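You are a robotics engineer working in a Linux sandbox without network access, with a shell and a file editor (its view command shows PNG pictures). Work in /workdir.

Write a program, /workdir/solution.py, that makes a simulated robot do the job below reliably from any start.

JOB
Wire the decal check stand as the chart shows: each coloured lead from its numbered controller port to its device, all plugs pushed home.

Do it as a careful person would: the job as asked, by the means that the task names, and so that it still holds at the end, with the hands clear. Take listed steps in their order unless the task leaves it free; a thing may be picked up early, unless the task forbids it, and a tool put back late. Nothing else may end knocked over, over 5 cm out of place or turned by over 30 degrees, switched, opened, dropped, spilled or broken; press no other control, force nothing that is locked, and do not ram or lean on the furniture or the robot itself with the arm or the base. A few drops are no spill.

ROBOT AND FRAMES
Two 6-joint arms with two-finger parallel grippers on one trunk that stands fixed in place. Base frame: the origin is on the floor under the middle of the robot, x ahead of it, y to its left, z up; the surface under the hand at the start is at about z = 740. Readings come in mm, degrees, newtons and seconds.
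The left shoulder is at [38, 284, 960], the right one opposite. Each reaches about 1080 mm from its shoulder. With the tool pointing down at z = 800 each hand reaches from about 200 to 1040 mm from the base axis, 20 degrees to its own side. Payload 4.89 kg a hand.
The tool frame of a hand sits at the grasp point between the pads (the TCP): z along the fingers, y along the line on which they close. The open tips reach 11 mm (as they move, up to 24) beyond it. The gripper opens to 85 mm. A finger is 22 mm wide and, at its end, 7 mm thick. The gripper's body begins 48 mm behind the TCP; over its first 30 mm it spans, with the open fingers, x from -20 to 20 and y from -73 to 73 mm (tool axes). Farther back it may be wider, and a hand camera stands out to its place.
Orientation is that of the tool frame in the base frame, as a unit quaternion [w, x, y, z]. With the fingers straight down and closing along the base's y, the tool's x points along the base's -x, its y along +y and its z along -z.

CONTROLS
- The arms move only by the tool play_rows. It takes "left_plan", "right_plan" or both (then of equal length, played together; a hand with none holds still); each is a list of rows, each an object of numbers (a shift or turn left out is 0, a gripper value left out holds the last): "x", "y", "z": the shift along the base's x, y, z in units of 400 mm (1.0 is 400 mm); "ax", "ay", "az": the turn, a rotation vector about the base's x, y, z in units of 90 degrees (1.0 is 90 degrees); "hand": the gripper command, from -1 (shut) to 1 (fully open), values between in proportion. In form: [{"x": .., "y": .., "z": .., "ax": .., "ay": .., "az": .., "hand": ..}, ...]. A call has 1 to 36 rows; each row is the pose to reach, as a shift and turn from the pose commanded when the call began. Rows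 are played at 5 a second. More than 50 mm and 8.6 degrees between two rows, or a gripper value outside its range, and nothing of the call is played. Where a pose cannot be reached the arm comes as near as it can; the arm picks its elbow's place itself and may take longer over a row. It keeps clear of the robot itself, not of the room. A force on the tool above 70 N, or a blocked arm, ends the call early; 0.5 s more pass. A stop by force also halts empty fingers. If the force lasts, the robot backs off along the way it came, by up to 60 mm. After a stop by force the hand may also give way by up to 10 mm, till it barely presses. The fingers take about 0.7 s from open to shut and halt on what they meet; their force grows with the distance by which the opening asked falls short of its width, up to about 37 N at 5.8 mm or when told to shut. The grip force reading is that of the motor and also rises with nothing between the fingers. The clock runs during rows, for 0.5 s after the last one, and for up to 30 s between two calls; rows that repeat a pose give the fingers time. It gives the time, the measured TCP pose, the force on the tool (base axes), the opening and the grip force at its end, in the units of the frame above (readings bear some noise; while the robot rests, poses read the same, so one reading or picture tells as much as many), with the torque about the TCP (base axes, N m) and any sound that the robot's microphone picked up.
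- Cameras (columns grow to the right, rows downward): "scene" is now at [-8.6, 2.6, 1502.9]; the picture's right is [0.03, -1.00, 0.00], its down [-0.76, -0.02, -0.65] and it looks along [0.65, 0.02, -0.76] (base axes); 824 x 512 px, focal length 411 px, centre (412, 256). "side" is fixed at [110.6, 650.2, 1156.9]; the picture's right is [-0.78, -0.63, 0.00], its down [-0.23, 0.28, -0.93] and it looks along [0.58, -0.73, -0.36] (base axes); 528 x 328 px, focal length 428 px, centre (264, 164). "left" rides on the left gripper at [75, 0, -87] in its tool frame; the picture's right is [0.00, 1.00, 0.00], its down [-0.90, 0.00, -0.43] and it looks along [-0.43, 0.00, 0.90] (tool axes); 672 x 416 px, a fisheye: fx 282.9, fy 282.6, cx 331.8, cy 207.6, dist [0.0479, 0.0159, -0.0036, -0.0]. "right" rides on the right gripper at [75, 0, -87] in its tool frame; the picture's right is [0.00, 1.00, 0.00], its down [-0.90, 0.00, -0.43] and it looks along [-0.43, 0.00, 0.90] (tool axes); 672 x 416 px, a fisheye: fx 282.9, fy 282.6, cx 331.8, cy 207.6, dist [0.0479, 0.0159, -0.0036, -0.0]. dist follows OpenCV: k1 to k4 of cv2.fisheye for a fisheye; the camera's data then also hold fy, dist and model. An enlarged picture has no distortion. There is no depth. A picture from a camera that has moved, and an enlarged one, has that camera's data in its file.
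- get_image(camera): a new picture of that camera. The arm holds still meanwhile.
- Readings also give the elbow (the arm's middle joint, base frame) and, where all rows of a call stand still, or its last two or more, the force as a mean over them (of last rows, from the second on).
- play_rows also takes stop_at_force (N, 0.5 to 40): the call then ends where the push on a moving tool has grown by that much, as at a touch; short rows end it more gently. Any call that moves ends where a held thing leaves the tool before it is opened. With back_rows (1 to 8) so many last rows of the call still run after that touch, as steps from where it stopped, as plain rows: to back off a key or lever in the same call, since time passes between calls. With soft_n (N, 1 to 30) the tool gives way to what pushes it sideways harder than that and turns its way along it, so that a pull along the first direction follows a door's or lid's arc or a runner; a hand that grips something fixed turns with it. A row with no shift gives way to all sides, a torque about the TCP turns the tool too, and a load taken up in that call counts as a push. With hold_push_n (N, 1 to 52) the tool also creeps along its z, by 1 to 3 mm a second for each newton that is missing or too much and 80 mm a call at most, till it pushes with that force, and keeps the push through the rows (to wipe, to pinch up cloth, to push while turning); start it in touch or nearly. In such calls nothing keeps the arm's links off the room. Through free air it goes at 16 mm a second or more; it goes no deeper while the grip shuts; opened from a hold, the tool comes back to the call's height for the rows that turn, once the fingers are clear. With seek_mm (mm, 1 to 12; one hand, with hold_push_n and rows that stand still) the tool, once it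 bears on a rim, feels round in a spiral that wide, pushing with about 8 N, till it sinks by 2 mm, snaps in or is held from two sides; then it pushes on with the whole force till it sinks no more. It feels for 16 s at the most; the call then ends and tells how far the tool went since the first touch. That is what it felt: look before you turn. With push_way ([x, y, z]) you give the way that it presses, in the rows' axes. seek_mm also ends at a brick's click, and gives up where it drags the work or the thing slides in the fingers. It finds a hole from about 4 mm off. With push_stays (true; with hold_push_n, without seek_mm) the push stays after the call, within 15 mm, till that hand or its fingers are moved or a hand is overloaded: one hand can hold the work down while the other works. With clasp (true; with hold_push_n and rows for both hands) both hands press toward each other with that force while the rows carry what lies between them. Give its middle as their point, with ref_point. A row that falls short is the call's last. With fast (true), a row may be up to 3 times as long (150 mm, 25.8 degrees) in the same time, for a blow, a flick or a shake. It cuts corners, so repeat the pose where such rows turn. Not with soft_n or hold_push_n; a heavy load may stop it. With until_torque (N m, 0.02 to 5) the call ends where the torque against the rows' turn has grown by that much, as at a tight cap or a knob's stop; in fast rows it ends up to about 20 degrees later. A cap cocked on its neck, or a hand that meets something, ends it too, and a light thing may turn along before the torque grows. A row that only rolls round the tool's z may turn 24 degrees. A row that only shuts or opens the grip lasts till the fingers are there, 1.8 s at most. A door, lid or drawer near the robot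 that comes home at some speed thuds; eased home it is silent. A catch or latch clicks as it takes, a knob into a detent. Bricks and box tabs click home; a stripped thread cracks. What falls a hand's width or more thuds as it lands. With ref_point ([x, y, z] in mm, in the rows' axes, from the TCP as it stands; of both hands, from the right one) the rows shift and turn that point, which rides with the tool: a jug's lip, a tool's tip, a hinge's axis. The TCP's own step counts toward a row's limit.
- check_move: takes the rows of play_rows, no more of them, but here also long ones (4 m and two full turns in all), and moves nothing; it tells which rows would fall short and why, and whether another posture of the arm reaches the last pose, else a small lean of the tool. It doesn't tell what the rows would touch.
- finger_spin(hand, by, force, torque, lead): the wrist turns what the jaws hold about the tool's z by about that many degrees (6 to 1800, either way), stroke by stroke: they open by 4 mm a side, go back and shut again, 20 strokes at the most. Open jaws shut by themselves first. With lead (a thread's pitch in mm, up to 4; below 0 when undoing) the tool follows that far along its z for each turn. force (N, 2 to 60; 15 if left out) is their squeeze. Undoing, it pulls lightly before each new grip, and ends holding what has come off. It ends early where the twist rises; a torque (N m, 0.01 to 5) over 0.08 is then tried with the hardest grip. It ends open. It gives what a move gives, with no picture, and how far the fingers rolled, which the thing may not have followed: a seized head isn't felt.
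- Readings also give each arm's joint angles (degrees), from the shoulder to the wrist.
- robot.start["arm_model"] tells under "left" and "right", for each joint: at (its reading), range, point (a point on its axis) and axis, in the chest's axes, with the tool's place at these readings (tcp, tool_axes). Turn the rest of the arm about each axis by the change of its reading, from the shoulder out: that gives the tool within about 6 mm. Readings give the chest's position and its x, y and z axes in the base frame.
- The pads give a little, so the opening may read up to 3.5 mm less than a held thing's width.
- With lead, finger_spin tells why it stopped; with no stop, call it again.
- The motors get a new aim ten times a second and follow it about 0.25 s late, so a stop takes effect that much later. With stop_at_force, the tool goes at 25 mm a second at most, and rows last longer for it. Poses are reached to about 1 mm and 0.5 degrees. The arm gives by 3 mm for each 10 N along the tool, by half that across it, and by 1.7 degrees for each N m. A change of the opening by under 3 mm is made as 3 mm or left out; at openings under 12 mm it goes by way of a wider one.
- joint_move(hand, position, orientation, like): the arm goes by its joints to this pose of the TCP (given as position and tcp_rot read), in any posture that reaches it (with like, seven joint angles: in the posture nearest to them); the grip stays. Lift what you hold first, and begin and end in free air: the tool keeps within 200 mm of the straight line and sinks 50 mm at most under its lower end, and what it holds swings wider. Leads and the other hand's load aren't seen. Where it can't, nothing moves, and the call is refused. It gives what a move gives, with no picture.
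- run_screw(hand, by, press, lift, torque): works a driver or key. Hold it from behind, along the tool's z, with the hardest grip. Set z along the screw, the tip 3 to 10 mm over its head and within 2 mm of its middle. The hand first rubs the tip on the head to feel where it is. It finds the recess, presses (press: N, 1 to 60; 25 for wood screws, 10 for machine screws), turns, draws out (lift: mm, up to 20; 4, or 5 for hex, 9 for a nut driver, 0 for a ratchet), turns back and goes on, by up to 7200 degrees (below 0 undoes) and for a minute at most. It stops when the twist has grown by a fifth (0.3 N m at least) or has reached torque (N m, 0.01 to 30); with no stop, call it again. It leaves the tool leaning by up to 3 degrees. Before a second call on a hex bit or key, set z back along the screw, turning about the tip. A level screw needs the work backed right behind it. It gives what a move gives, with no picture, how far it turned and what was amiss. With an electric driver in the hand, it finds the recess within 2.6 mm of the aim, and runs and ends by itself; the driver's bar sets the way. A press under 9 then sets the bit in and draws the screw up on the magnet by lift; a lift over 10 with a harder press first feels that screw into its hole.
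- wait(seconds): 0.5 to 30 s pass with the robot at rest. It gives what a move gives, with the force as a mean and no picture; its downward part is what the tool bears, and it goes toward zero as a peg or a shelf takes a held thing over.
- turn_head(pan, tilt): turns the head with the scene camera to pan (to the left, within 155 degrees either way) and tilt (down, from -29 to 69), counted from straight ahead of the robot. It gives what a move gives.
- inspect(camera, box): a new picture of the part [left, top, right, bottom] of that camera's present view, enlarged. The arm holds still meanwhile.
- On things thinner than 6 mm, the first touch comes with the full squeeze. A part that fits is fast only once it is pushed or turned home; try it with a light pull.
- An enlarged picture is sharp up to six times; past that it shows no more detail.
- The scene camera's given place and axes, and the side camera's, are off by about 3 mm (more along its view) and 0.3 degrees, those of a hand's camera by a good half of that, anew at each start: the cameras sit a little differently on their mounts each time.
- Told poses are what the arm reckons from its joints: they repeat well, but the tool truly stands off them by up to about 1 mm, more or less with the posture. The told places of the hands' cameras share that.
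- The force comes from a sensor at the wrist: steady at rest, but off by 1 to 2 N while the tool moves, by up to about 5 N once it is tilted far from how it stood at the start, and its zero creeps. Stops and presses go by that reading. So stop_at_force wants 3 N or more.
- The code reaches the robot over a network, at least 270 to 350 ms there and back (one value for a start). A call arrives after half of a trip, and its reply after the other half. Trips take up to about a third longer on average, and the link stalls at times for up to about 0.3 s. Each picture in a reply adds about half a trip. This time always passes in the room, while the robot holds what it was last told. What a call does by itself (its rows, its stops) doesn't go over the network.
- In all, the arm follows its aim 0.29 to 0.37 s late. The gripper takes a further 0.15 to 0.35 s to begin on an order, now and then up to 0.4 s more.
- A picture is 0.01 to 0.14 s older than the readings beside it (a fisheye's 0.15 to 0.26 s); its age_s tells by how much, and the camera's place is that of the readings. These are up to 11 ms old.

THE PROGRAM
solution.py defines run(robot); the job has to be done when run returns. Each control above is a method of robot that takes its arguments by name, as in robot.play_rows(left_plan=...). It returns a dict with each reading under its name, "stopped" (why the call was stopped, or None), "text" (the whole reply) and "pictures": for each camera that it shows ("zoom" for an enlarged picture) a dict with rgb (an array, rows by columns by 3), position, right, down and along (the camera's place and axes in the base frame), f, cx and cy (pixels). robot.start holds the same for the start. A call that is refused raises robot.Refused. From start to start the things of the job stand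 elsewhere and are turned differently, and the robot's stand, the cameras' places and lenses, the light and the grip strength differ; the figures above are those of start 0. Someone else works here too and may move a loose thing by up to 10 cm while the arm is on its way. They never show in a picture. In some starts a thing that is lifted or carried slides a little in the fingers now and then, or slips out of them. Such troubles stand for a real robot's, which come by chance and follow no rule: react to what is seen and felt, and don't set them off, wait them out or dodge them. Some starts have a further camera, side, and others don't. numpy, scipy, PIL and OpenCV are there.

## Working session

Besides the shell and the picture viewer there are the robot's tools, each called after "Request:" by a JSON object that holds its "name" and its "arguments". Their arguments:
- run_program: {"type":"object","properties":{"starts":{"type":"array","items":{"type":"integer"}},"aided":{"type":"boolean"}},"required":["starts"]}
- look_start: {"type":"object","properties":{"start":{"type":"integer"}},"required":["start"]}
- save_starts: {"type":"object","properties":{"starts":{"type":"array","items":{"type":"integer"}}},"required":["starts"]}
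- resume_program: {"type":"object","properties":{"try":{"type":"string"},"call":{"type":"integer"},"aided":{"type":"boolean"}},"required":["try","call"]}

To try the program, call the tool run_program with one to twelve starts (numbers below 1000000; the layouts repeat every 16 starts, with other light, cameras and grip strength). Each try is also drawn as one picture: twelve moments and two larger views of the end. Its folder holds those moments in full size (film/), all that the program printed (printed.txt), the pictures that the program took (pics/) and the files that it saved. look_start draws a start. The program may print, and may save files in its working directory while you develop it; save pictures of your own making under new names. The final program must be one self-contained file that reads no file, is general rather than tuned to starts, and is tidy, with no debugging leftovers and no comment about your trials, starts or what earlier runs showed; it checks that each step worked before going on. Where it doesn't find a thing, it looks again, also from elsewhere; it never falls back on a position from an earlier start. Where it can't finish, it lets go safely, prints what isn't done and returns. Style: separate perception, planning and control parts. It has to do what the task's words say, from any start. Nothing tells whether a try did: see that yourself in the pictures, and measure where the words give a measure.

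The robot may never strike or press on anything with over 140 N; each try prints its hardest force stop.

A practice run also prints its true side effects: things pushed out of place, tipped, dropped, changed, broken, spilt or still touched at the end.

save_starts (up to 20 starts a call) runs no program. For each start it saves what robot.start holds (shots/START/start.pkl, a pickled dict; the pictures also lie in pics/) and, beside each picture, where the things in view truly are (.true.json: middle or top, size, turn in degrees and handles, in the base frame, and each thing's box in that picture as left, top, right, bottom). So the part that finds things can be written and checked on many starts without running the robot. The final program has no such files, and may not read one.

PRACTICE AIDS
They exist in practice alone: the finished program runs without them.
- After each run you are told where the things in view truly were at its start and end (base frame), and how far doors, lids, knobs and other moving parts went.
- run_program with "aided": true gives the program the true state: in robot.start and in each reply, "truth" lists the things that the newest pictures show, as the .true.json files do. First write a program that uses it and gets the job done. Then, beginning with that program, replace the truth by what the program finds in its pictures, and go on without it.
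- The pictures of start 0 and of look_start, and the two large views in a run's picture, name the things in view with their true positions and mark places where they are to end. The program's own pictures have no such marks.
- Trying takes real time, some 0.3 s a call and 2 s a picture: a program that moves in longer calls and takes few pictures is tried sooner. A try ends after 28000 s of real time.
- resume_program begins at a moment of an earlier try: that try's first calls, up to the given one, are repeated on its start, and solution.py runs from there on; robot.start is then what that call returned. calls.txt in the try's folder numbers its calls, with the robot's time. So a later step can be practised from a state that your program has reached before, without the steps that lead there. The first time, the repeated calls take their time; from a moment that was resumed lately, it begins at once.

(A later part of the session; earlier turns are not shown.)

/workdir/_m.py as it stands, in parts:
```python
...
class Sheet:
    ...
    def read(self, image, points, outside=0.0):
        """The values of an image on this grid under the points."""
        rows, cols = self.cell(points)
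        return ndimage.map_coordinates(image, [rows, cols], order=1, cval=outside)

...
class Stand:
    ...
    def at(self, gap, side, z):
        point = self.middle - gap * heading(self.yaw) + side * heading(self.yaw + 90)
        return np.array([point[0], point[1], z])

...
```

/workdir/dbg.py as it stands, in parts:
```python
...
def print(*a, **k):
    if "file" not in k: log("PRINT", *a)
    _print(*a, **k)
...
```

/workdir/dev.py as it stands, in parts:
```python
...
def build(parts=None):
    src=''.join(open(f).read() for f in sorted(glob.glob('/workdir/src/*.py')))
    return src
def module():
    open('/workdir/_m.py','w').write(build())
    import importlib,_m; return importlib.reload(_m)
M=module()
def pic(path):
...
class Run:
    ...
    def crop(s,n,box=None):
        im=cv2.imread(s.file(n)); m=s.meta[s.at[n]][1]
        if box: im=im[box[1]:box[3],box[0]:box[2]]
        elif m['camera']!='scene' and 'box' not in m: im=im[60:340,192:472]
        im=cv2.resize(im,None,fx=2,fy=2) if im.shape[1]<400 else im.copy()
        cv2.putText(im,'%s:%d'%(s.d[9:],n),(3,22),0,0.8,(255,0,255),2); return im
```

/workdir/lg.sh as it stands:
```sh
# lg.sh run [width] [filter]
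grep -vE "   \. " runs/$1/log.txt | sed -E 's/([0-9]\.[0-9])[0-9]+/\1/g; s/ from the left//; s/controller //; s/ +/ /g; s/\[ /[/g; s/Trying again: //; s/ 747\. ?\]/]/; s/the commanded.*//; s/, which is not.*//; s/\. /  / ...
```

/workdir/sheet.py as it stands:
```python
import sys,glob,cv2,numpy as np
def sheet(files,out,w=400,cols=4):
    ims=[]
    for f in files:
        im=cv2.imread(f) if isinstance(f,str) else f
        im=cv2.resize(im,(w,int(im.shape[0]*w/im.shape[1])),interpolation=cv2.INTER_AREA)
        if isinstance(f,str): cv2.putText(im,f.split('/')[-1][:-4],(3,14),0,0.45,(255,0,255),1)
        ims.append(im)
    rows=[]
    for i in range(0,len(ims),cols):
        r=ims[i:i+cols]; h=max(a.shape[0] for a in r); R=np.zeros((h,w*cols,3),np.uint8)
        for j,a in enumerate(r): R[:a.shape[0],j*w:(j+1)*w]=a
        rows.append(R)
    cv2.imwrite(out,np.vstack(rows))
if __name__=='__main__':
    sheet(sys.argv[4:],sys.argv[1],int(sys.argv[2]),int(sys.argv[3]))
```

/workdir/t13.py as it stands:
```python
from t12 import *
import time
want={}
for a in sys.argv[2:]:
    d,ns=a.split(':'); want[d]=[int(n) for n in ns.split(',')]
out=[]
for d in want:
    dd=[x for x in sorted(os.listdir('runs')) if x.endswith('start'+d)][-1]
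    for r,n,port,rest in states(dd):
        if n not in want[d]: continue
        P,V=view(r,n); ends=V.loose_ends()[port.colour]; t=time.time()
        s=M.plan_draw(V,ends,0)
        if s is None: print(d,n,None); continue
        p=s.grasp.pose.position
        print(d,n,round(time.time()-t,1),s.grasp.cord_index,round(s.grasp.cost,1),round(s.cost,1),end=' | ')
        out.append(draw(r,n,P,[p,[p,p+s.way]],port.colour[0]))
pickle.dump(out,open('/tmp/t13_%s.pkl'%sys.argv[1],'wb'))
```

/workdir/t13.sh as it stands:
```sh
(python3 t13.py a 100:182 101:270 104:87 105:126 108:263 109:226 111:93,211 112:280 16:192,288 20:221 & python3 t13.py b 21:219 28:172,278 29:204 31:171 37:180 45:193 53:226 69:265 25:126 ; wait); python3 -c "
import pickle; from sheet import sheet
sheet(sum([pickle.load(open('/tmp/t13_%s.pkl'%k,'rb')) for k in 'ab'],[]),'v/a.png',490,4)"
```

```bash
cd /workdir && cat src/b_stand.py
```

```text
# ---------------------------------------------------------------------------- perception: the stand

@dataclass(eq=False)
class Port:
    name: str
    kind: Kind
    place: np.ndarray                               # as the head sees it
    seen_by: dict = field(default_factory=dict)     # hand -> place as that hand's camera sees it
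    colour: str = ""
    done: bool = False


@dataclass
class Stand:
    """The row of ports; `yaw` points into them."""
    middle: np.ndarray
    yaw: float
    controller: list
    devices: list
    room: float = 0.0           # from the ports to the table's front edge

    @property
    def ports(self):
        return self.controller + self.devices

    def seated(self, colour):
        """The ports that hold a plug of this colour."""
        return [port for port in self.ports if port.colour == colour and port.done]

    def free(self, colour):
        """The ports that wait for a plug of this colour, from the right to the left."""
        return sorted((port for port in self.ports if port.colour == colour and not port.done),
                      key=lambda port: self.side(port.place))

    def finished(self):
        """The colours of the leads that have both plugs in."""
        return [colour for colour in COLOURS if not self.free(colour)]

    def home(self, port, hand=None):
        """The port's plug as it sits when it is pushed home."""
        place = port.seen_by.get(hand, port.place) - BODY_LENGTH / 2 * heading(self.yaw)
        return Plug(port.colour, port.kind, place, level_axes(self.yaw))

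    def gap(self, points):
        """How far the points lie in front of the ports."""
        return (self.middle - points) @ heading(self.yaw)

    def side(self, points):
        """How far the points lie to the left of the stand's middle."""
        return (points - self.middle) @ heading(self.yaw + 90)

    def at(self, gap, side, z):
        point = self.middle - gap * heading(self.yaw) + side * heading(self.yaw + 90)
        return np.array([point[0], point[1], z])

    def off_cord(self, colour, points):
        """How far the points lie outside the V in which a cord hangs when both its plugs are in."""
        sides = [self.side(port.place) for port in self.ports if port.colour == colour]
        half = np.ptp(sides) / 2
        depth = np.sqrt(max(CORD_LENGTH ** 2 / 4 - half ** 2, 1))
        aside, out = np.abs(self.side(points) - np.mean(sides)) - half, self.gap(points) - BODY_LENGTH - SLEEVE_LENGTH
        slanting = (aside * depth + (out - 20) * half) / np.hypot(depth, half)
        return np.max([aside, slanting, out - depth], axis=0)


def darkness(image, size):
    """How much darker than its surroundings each pixel of a mark under `size` pixels is (0..1)."""
    grey = cv2.GaussianBlur(image.mean(2), (0, 0), 0.8)
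    ground = cv2.morphologyEx(grey, cv2.MORPH_CLOSE, np.ones((size, size), np.uint8))
    return (ground - grey) / (ground + 1.0)


def colour_likeness(image, grey):
    """For each hue band how surely a pixel has it (0..1); the colour cast is taken from `grey`."""
    balanced = np.ascontiguousarray(image / np.maximum(grey, 1.0), dtype=np.float32)
    hue, saturation, value = cv2.split(cv2.cvtColor(balanced, cv2.COLOR_RGB2HSV))
    hue = np.where(hue > 300, hue - 360, hue)
    vivid = np.clip((saturation - 0.22) / 0.32, 0, 1) * (saturation * value > 0.1)
    return {name: vivid * ((hue >= low) & (hue < high)) for name, (low, high) in HUES.items()}


def find_controller(picture):
    """Places where the blue-grey controller may stand, the likeliest first."""
    sheet = level_sheet((TABLE_Z + BOX_HEIGHT - 10) * UP, 0, (300, 1300), (-800, 800), 5.0)
    image = cv2.GaussianBlur(picture.sample(sheet.points()), (0, 0), 1) + 1
    light = image.mean(2)
    lit = light > 0.6 * np.percentile(light, 75)
    blueness = (image[..., 2] - image[..., 0]) / (image[..., 2] + image[..., 0])
    blueness -= np.median(blueness[lit])
    tinted = (lit & (blueness > 0.03) & (blueness < 0.17)).astype(np.float32)
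    score = cv2.blur(tinted, (52, 22)) - 0.8 * cv2.blur(tinted, (110, 60))
    places = []
    while len(places) < 2 and score.max() > 0.3:
        row, col = np.unravel_index(score.argmax(), score.shape)
        places.append(sheet.point(row, col))
        score[max(row - 25, 0):row + 25, max(col - 40, 0):col + 40] = 0
    return places


def find_holes(picture, sheet, tallest):
    """Small lone dark marks on a sheet whose columns run along the row of ports: (place, area)."""
    image = picture.sample(sheet.points())
    dark = darkness(image, sheet.cells(tallest + 4))
    dark[ndimage.maximum_filter(image.max(2) == 0, 7)] = 0
    labels, _ = ndimage.label(dark > 0.2)
    holes, pad, beside = [], sheet.cells(1.5), sheet.cells(8)
    for index, (rows, cols) in enumerate(ndimage.find_objects(labels), 1):
        height, width = (rows.stop - rows.start) * sheet.step, (cols.stop - cols.start) * sheet.step
        if not (2 <= height <= tallest and 2.5 <= width <= 19) or min(rows.start, cols.start) < pad:
            continue
        band = labels[rows, max(cols.start - beside, 0):cols.stop + beside]
        if np.mean((band != 0) & (band != index)) > 0.03 or np.mean(labels[rows, cols] == index) < 0.55:
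            continue
        patch = dark[rows.start - pad:rows.stop + pad, cols.start - pad:cols.stop + pad]
        if patch.max() < 0.3:
            continue
        weight = np.clip((patch / patch.max() - 0.35) / 0.3, 0, 1)
        row, col = ndimage.center_of_mass(weight)
        holes.append((sheet.point(rows.start - pad + row, cols.start - pad + col),
                      weight.sum() * sheet.step ** 2))
    return holes


def find_stand(pictures, near):
    """The stand from enlarged head pictures: a straight row of ports, the controller's evenly spaced."""
    sheet = level_sheet([near[0], near[1], TABLE_Z + PORT_HEIGHT], 0, (-170, 70), (-520, 520), 0.5)
    holes = []
    for picture in pictures:
        for place, area in find_holes(picture, sheet, 13):
            sight = place - picture.position
            if all(np.linalg.norm(place - other) > 8 for other, _ in holes):
                holes.append((place, area * abs(sight[2] / sight[0])))
    holes.sort(key=lambda hole: -hole[0][1])
    places = np.array([place for place, _ in holes])
    for i, j in zip(*np.triu_indices(len(holes), 2 * PORT_COUNT - 1)):
        yaw = yaw_of(places[i] - places[j]) - 90
        row = np.flatnonzero(np.abs((places - places[i]) @ heading(yaw)) < 3.5)
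        if len(row) != 2 * PORT_COUNT:
            continue
        steps = np.linalg.norm(np.diff(places[row], axis=0), axis=1)
        runs = np.lib.stride_tricks.sliding_window_view(steps, PORT_COUNT - 1)
        first = int(np.argmin(runs.max(1)))
        if np.ptp(runs[first]) > 4:
            continue
        ports = [Port("", min(KINDS, key=lambda kind: abs(np.log(kind.port_area / holes[k][1]))), places[k])
                 for k in row]
        controller, devices = ports[first:first + PORT_COUNT], ports[:first] + ports[first + PORT_COUNT:]
        if sorted(p.kind.name for p in controller) != sorted(p.kind.name for p in devices):
            continue
        for number, (port, device) in enumerate(zip(controller, devices), 1):
            port.name, device.name = f"controller port {number}", f"device {number} from the left"
        return Stand(np.mean([p.place for p in controller], axis=0), yaw, controller, devices)
    return None


def measure_room(picture, stand):
    """How far the table reaches from the ports towards the robot."""
    sheet = level_sheet(stand.at(0, 0, TABLE_Z), stand.yaw + 180, (100, 450), (-350, 350), 2.0)
    light = np.median(picture.sample(sheet.points()).mean(2), axis=1)
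    beyond = np.flatnonzero(light < 0.82 * np.median(light[:50]))
    return float(stand.gap(sheet.point(beyond[0] if len(beyond) else len(light), 0)))


def locate_ports(stand, pictures):
    """The ports' places by triangulation from one hand's pictures, or None."""
    across = heading(stand.yaw + 90)
    origins, holes = [], []
    for picture in pictures:
        origin = stand.at(0, stand.side(picture.position), stand.middle[2])
        for place, _ in find_holes(picture, Sheet(origin, UP, across, (-24, 24), (-240, 240), 0.4), 9.5):
            origins.append(picture.position)
            holes.append(place)
    if len(holes) < 6:
        return None
    origins, ways = np.array(origins), np.array(holes) - origins
    level = origins + ways * ((stand.middle[2] - origins[:, 2]) / ways[:, 2])[:, None]
    offsets = level[:, None] - [port.place for port in stand.ports]
    index = np.linalg.norm(offsets, axis=2).argmin(1)
    offsets = offsets[np.arange(len(index)), index]
    apart = np.abs((offsets[:, None] - offsets) @ level_axes(stand.yaw).T)
    agree = (apart[..., 0] < 5) & (apart[..., 1] < 14)
    kept = agree[agree.sum(1).argmax()]
    index, origins, ways = index[kept], origins[kept], ways[kept] / np.linalg.norm(ways[kept], axis=1)[:, None]
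    if len(index) < 6 or np.sum(np.bincount(index) > 1) < 2:
        return None
    sides = np.array([stand.side(port.place) for port in stand.ports])

    def places(x):
        return (stand.middle + x[:3] @ [heading(stand.yaw), across, UP]
                + np.outer(sides * (1 + x[4] / 300) + x[5:], heading(stand.yaw + 90 + x[3])))

    def misses(x):
        return np.r_[np.cross(places(x)[index] - origins, ways).ravel(), 0.15 * x[5:], 0.05 * x[4]]

    fit = least_squares(misses, np.zeros(5 + len(sides)), loss="soft_l1", f_scale=0.4)
    miss = np.linalg.norm(fit.fun[:3 * len(index)].reshape(-1, 3), axis=1)
    return places(fit.x) if np.percentile(miss, 80) < 1.0 else None


# ---------------------------------------------------------------------------- perception: the chart

def lettering(dark):
    """The print in a darkness image as one strip of fixed size: its words in reading order, or None."""
    ink = dark > 0.45 * dark.max()
    lines = [line for line, in ndimage.find_objects(ndimage.label(ink.mean(1) > 0.04)[0])]
    if not lines or dark.max() < 0.25:
        return None
    tallest = max(line.stop - line.start for line in lines)
    strips = []
    for line in lines:
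        height = line.stop - line.start
        if height < 0.6 * tallest:
            continue
        used = ndimage.binary_closing(np.pad(ink[line].any(0), height), np.ones(max(height // 5, 1)))
        strip = dark[line][:, used[height:-height]]
        strips.append(cv2.resize(strip, (max(16 * strip.shape[1] // height, 1), 16), interpolation=cv2.INTER_AREA))
    strip = cv2.GaussianBlur(cv2.resize(np.hstack(strips), (128, 16), interpolation=cv2.INTER_AREA), (0, 0), 1.5)
    strip = strip - strip.mean(1, keepdims=True)
    return strip / (np.linalg.norm(strip) + 1e-9)


def read_label(stand, device, pictures):
    """The name that is printed on top of a device."""
    origin = device.place + (BOX_HEIGHT - PORT_HEIGHT) * UP
    picture = min(pictures, key=lambda p: np.abs(p.project(origin) / p.size - 0.5).max())
    sheet = Sheet(origin, -heading(stand.yaw), -heading(stand.yaw + 90), (-50, -2), (-38, 38), 0.25)
    dark = darkness(picture.sample(sheet.points()), sheet.cells(5))
    labels, _ = ndimage.label(dark > 0.45 * dark.max())
    for index in np.unique(np.r_[labels[0], labels[:, 0], labels[:, -1]]):
        if index:
            dark[labels == index] = 0
    return lettering(dark)


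def chart_bars(image):
    """The drawn leads that have a hue: (colour, left end, right end) in pixels, from the top down."""
    bars = []
    for colour, likeness in colour_likeness(image, np.median(image, axis=(0, 1))).items():
        labels, _ = ndimage.label(likeness > 0.25)
        found = []
        for index, (rows, cols) in enumerate(ndimage.find_objects(labels), 1):
            width = cols.stop - cols.start
            if width > 0.1 * image.shape[1] and width > 3.5 * (rows.stop - rows.start):
                v, u = np.nonzero(labels == index)
                line = np.polyfit(u, v, 1)
                found.append((width, [np.array([x, np.polyval(line, x)]) for x in (u.min(), u.max())]))
        if found:
            bars.append((colour, *max(found, key=lambda bar: bar[0])[1]))
    return sorted(bars, key=lambda bar: bar[2][1])


def read_chart(picture):
    """The chart's rows from port 1 on: (colour, the device's name as lettering), or None."""
    image = cv2.GaussianBlur(picture.rgb.astype(np.float32), (0, 0), 0.7)
    bars = chart_bars(image)
    if len(bars) != len(HUES):
        return None
    drops = np.diff([right[1] for _, _, right in bars])
    slots = np.r_[0, np.cumsum(np.round(drops / np.median(drops)))].astype(int)
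    if slots[-1] >= PORT_COUNT:
        return None
    ends = np.polyfit(slots, [np.r_[left, right] for _, left, right in bars], 2)

    def row_darkness(slot, start, stop):
        """A strip along a row, from `start` to `stop` bar lengths beyond the bar's right end."""
        left, right = np.polyval(ends, slot).reshape(2, 2)
        down = np.polyval(ends, slot + 0.5)[2:] - np.polyval(ends, slot - 0.5)[2:]
        grid = (right + np.linspace(start, stop, 420)[None, :, None] * (right - left)
                + np.linspace(-0.42, 0.42, 64)[:, None, None] * down).astype(np.float32)
        return darkness(cv2.remap(image, grid[..., 0], grid[..., 1], cv2.INTER_LINEAR,
                                  borderMode=cv2.BORDER_REPLICATE), 15)

    free = [s for s in range(slots[-1] - PORT_COUNT + 1, PORT_COUNT) if s not in slots]
    white = max(free, key=lambda s: np.median(row_darkness(s, -0.8, -0.2), axis=1).max())
    rows = sorted([(white, "white"), *zip(slots, (bar[0] for bar in bars))])
    chart = [(colour, lettering(row_darkness(slot, 0.025, 0.86))) for slot, colour in rows]
    return None if any(name is None for _, name in chart) else chart


def assign_colours(stand, chart, labels):
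    """Give each port its lead's colour by matching the chart's names to the devices' labels."""
    if chart is None or any(label is None for label in labels):
        return False
    likeness = np.array([[max(np.sum(name * np.roll(label, shift, 1)) for shift in range(-2, 3))
                          - 2.0 * (port.kind != device.kind)
                          for device, label in zip(stand.devices, labels)]
                         for port, (_, name) in zip(stand.controller, chart)])
    rows, cols = linear_sum_assignment(-likeness)
    if likeness[rows, cols].min() < -1 or likeness[rows, cols].mean() < 0.45:
        return False
    for row, col in zip(rows, cols):
        stand.controller[row].colour = stand.devices[col].colour = chart[row][0]
    return True


# ---------------------------------------------------------------------------- perception: the hand cameras

def finger_edges():
    """Points on the outline of the wide open fingers, and the ways outward from them, in tool axes."""
    edges = (((9.5, 43.5, 9.4), (9.5, 48.0, 9.4), (0.6, 0, 0.8), 10),
             ((5, 42.5, 10.3), (-5, 42.5, 10.3), (0, -1, 0), 10),
             ((-11, 42.5, 3), (-11, 42.5, -18), (0, -1, 0), 14))
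    points = np.vstack([np.linspace(start, stop, count) for start, stop, _, count in edges])
    ways = np.vstack([np.tile(way, (count, 1)) for _, _, way, count in edges])
    return np.vstack([points, points * [1, -1, 1]]), np.vstack([ways, ways * [1, -1, 1]])


def camera_error(views):
    """How far a hand's camera sits from its told place (tool axes), by where it sees the fingers.

    `views` holds (picture, tool position, tool rotation).
    """
    points, ways = finger_edges()
    greys = [np.log(cv2.GaussianBlur(picture.rgb.mean(2), (0, 0), 0.8) + 60) for picture, _, _ in views]

    def contrast(errors):
        total = 0.0
        for (picture, position, rotation), grey in zip(views, greys):
            outside, inside = (
                ndimage.map_coordinates(grey, picture.project(
                    position + (points + side * ways - errors[:, None]) @ rotation.as_matrix().T).T[::-1], order=1)
                for side in (0.4, -0.4))
            total = total + np.minimum(outside - inside, 0.5).mean(0)
        return total

    best = np.zeros(3)
    for reach, step in ((6.0, 0.5), (0.7, 0.1)):
        line = np.arange(-reach, reach + step / 2, step)
        errors = best + np.stack(np.meshgrid(line, line, line), -1).reshape(-1, 3)
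        best = errors[contrast(errors).argmax()]
    return best
```

```bash
cd /workdir && cat > dev.py.new <<'E'
E
rm dev.py.new; python3 - <<'E'
s=open('dev.py').read()
s=s.replace("""    open('/workdir/_m.py','w').write(build())
    import importlib,_m; return importlib.reload(_m)
""","""    import os; t='/workdir/_m.%d'%os.getpid(); open(t,'w').write(build()); os.replace(t,'/workdir/_m.py')
    sys.dont_write_bytecode=True
    import importlib,_m; return _m
""")
open('dev.py','w').write(s)
E
rm -rf __pycache__; time bash t13.sh
```

```text
21 219 0.8 25 1.7 2.5 | 28 172 0.7 10 1.2 1.5 | 28 278 0.8 28 1.8 3.8 | 29 204 0.7 19 1.4 2.5 | 31 171 0.7 43 2.1 5.0 | 37 180 0.7 22 1.6 2.5 | 45 193 0.7 13 1.3 2.7 | 53 226 0.8 25 1.6 2.6 | 69 265 0.7 25 1.6 2.5 | 25 126 None
100 182 0.8 37 2.0 2.9 | 101 270 0.8 22 1.6 2.6 | 104 87 0.8 0 0.7 2.7 | 105 126 None
108 263 0.8 43 2.1 3.8 | 109 226 0.8 0 0.0 4.1 | 111 93 None
111 211 0.8 43 2.2 5.0 | 112 280 0.7 34 1.9 2.7 | 16 192 0.7 10 1.2 2.8 | 16 288 0.7 19 1.5 1.9 | 20 221 0.7 28 1.6 2.6 | 
real	0m17.572s
user	0m30.753s
sys	0m1.268s
```

View /workdir/v/a.png

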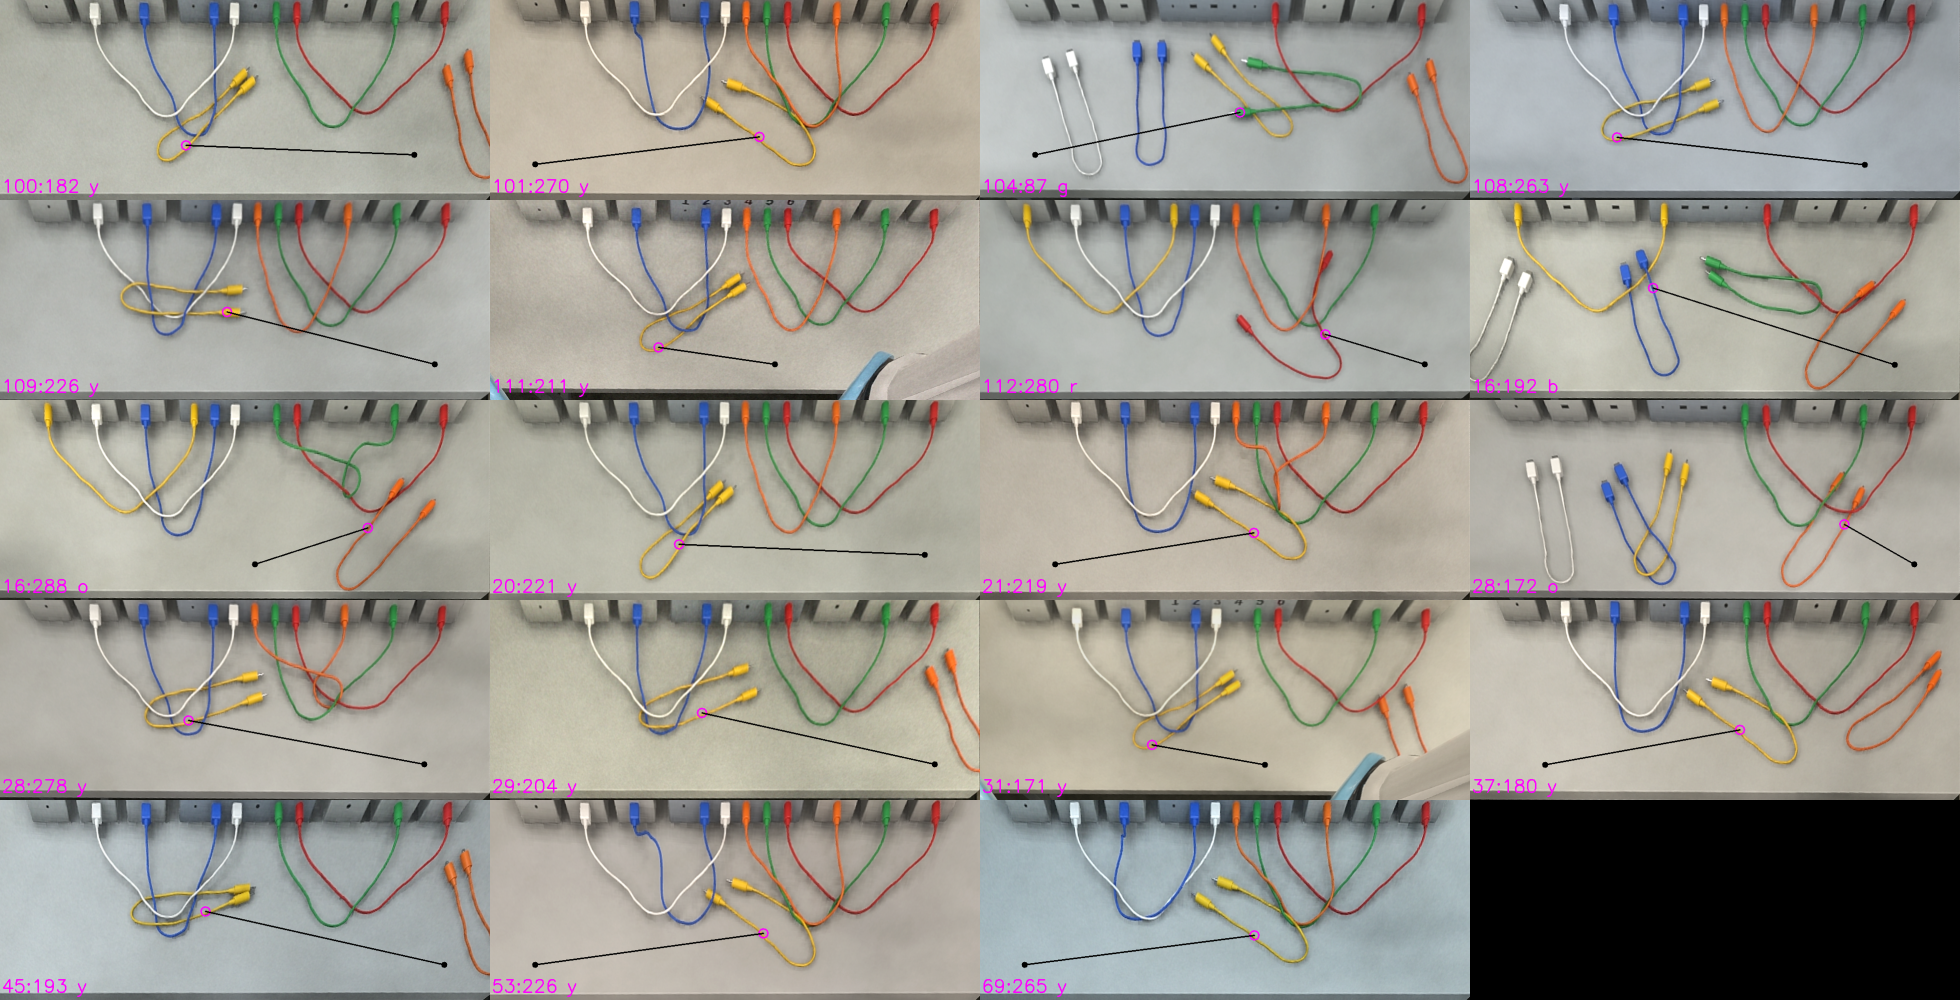

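```bash
cd /workdir && for d in runs/012* runs/013*; do [ -f $d/log.txt ] && { c=$(grep -c "pop" $d/log.txt); [ $c -gt 0 ] && { echo $d $c; grep -B0 "pop" $d/log.txt | cut -c1-260; }; }; done; grep -ho "heard[^.]*" runs/01[23]*/log.txt | sed -E 's/[0-9.]+//g' | sort | uniq -c | sort -rn | head -20; cat ed.py
```

```text
runs/012_start101 1
194 t594   . 14 ([848.7, -10.6, 792.5], [-0.5, 0.6, -0.1], 18.1) heard: pop
runs/013_start20 4
275 t868   . 24 ([843.3, 364.1, 791.2], [-0.4, -1.1, 0.7], 14.1) heard: pop
--
336 t1017   . 20 ([844.4, -1.2, 787.5], [0.0, 0.8, 1.1], 18.1) heard: pop
--
394 t1164   . 10 ([866.5, 267.7, 801.5], [-1.4, 0.5, 0.9], 18.1) the left tool went since the first touch: [5.8, -2.5, 9.4] heard: pop stopped in row 10 (left hand): it sank and bears again, or is held from two sides; the commanded pose is now the measured one
--
702 t2040   . 13 ([815.1, 255.4, 769.4], [-3.3, 0.3, 1.4], 2.5) heard: pop stops so far: 1, the hardest at 70 N stopped in row 5 (left hand): the force on the tool changed by as much as was asked; the commanded pose now lies on the row's line, as far along as 
runs/013_start53 3
172 t526   . 15 ([849.7, -10.0, 790.5], [0.9, -0.3, 0.2], 18.1) heard: pop
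--
246 t763   . 24 ([811.4, 261.3, 825.6], [-0.3, -1.4, 0.3], 13.7) heard: pop stopped in row 18 (left hand): the force on the tool changed by as much as was asked; the commanded pose now lies on the row's line, as far along as t
--
331 t1081   . 22 ([843.8, 313.0, 787.7], [0.2, -6.9, 0.9], 14.1) heard: pop
runs/013_start69 1
184 t578   . 15 ([848.5, -10.7, 791.2], [-0.1, -0.3, -0.4], 18.9) heard: pop
    169 heard: snap stopped in row  (right hand): it sank and bears again, or is held from two sides; the commanded pose is now the measured one
    108 heard: snap stopped in row  (left hand): it sank and bears again, or is held from two sides; the commanded pose is now the measured one
     14 heard: snap
      6 heard: pop
      1 heard: snap stops so far: , the hardest at  N
      1 heard: pop stops so far: , the hardest at  N stopped in row  (left hand): the force on the tool changed by as much as was asked; the commanded pose now lies on the row's line, as far along as th
      1 heard: pop stopped in row  (left hand): the force on the tool changed by as much as was asked; the commanded pose now lies on the row's line, as far along as t
      1 heard: pop stopped in row  (left hand): it sank and bears again, or is held from two sides; the commanded pose is now the measured one
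def sub(p,*pairs):
    p='/workdir/src/'+p; s=open(p).read()
    for a,b in pairs:
        if isinstance(a,tuple):
            assert s.count(a[0])==1,(p,a[0],s.count(a[0]))
            i=s.index(a[0]); s=s[:i]+b+s[s.index(a[1],i):]
        else:
            assert s.count(a)==1,(p,a,s.count(a))
            s=s.replace(a,b)
    open(p,'w').write(s)
```

```bash
cd /workdir && grep -h " push " runs/01[23]*/log.txt | awk '{print $4, int($5*2+(($5<0)?-0.5:0.5))/2}' | sort -k1,1 -k2,2n | uniq -c; grep -h PRINT runs/01[23]*/log.txt | cut -d' ' -f4- | sed -E 's/[0-9.]+//g' | cut -c1-110 | sort | uniq -c | sort -rn
```

```text
      1 False -7
      1 False -5.5
      2 False -5
      3 False -4
      1 False -3.5
      3 False -3
      1 False -2.5
      2 False -2
      2 False -1.5
      5 False -1
      1 False 0.5
      1 False 26
      1 True -1.5
      2 True -1
     14 True -0.5
     35 True 0
     54 True 0.5
     77 True 1
     64 True 1.5
     24 True 2
     16 True 2.5
      2 True 3
      2 True 4
     27 Trying again: the fingers stopped at  mm, which is not what they were to take
     22 All leads are plugged in
     16 Trying again: stopped in row  (left hand): the force on the tool changed by as much as was asked; the commande
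     14 Trying again: something lies in the fingers' way
     11 Trying again: the white plug is not where it was
      3 Trying again: stopped in row  (right hand): the force on the tool changed by as much as was asked; the command
      1 Trying again: stopped in row  (left hand): the force on the tool passed its limit at  N (the readings are from
      1 Not done: white at controller port 
      1 Not done: blue at device  from the left
```

```bash
cd /workdir && bash lg.sh 013_start53 300 | head -14; sed -n '/^16[0-9] /,/^175 /p' runs/013_start53/log.txt | cut -c1-200 | head -40; python3 - <<'E'
from dev import *
r=Run('013_start53'); ns=[n for n in r.at if 135<=n<=185]; print(ns)
ims=[]
for n in ns:
    m=r.meta[r.at[n]][1]
    if m['camera']=='scene' or 'box' not in m: ims.append(r.crop(n))
sheet(ims,'v/a.png',600,3)
E
```

```text
 stand [886.2 -69.8 769.7] -0.0|
rgobwy 15 orange device 4 [817.9 -450.] -24 0.8 REST [-56 -56 0.] -9.1|17 close 0 0.8|grasp True 0.0|width 14.1|
rgobwy 26 orange port 4 [839.7 -404.7] -24 0.8 REST [-80 -56 0.] -5.8|28 close 0 0.8|grasp True 0.0|width 14.1|
rgobwy 37 red port 6 [769.9 -265.5] -9 0.8|39 close 0 0.8|grasp True 0.0|width 14.1|h 0.2 -1.0|h 0.2 0.0|push True 0.4 -4|
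rgobwy 51 red device 6 [766.8 -319.2] -36 0.7|53 close -3 0.8|grasp True 0.0|width 13.7|h 0.1 -1.0|h 0.1 1.0|push True 1.4 -5|
gobwy 65 green port 5 [786 -125.3] -21 0.6|67 close -3 0.7|grasp True 0.0|width 13.7|h 0.1 -2.0|h 0.1 1.0|push True 0.4 -7|
gobwy 79 green device 5 [780.9 -200.6] -15 0.4|81 close 0 0.5|grasp False 4.4|SHIFT 0 -29 [-33.8 9.1 0 ] 0.0 0.3|width 8.4|slid [0 0 0.] 8.4|
gobwy 89 green device 5 [751.2 -200.7] -18 0.6|91 close 0 0.7|grasp False 1.0|SHIFT 0 -12 [-19.7 15.4 0 ] 0.0 0.7|width 13.7|slid [0 0 0.] 13.7|
gobwy 99 green device 5 [734 -193.9] -21 0.6|101 close 0 0.6|grasp True 0.0|width 14.1|h 0.1 -2.0|h 0.1 -0.0|push True 1.2 -6|
obwy 113 orange port 4 [762.3 -463.8] -30 0.8|115 close 0 0.8|grasp True 0.0|width 14.1|h 0.2 -1.0|h 0.2 1.0|push True -0.1 -4|
obwy 127 orange device 4 [747.6 -452.7] -72 0.7|129 close 0 0.8|grasp True 0.0|width 13.7|h 0.2 -1.0|h 0.2 1.0|push True 0.3 -6|
bwy 141 yellow device 1 [731.6 -12.1] 57 0.8 REST [-0 -16 0.] -3.0|143 close 0 0.8|grasp True 0.0|width 13.7|
bwy 152 blue device 3 [812 177.8] -36 0.7|154 close 0 0.8|grasp True 0.0|width 18.1|h 0.1 -2.0|h 0.1 1.0|push True 0.3 -4|
bwy 166 blue port 2 [783.3 136.3] -18 0.6|168 close 0 0.7|grasp True 0.7|width 18.1|h 0.1 -2.0|h 0.1 1.0|push True -0.2 -7|check blue device 3 0.0 10.5|
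160 t482   . 2 ([854.9, 124.3, 786.7], [-0.6, 1.4, -0.3], 18.1)
161 t488   . 10 ([867.5, 126.1, 787.6], [-2.5, 0.8, 1.9], 18.1) the left tool went since the first touch: [9.9, 1.9, 1.7] heard: snap stopped in row 10 (left hand): it sank and bears again, or is held
162 t488 held [-0.2 -0.8  0. ] 0.19 1.0
162 t488 push True 0.3 -4
163 t492   . 4 ([867.5, 126.0, 786.6], [0.0, 1.3, 0.4], 27.9)
164 t495   . 5 ([867.7, 126.0, 832.0], [-0.1, 0.8, -0.2], 27.9)
165 t499   . 17 ([519.8, 560.1, 1119.2], [-0.2, 0.4, 0.2], 27.9)
166 t499 order blue white yellow
166 t499 STEP blue controller port 2 [783.3 136.3 747. ] -18 0.65
167 t506   . 20 ([781.2, 135.9, 855.2], [0.4, 0.2, 0.7], 85.1)
168 t506 close [-1.1 -1.9  0. ] 0 0.7
168 t506 grasp True 0.75
169 t510   . 7 ([778.8, 136.0, 803.7], [0.2, -0.1, 0.2], 30.0)
170 t513   . 11 ([778.1, 136.0, 767.8], [0.5, 0.5, 0.7], 30.0)
170 t513 down [0. 0. 0.]
171 t515   . 4 ([778.2, 135.9, 768.3], [0.9, -0.4, 1.5], 18.1)
171 t515 width 18.1
172 t526   . 15 ([849.7, -10.0, 790.5], [0.9, -0.3, 0.2], 18.1) heard: pop
173 t526 held [-1.5 -0.   0.1] 0.16 -2.0
174 t529   . 2 ([852.5, -10.4, 788.8], [0.5, -0.1, 0.1], 18.1)
175 t540   . 10 ([865.5, -9.6, 791.9], [-1.7, -0.5, 0.1], 18.1) the right tool went since the first touch: [9.1, 0.0, 3.3] heard: snap stopped in row 10 (right hand): it sank and bears again, or is he
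[137, 141, 143, 152, 154, 159, 162, 166, 168, 173, 176, 180, 182, 184]
```

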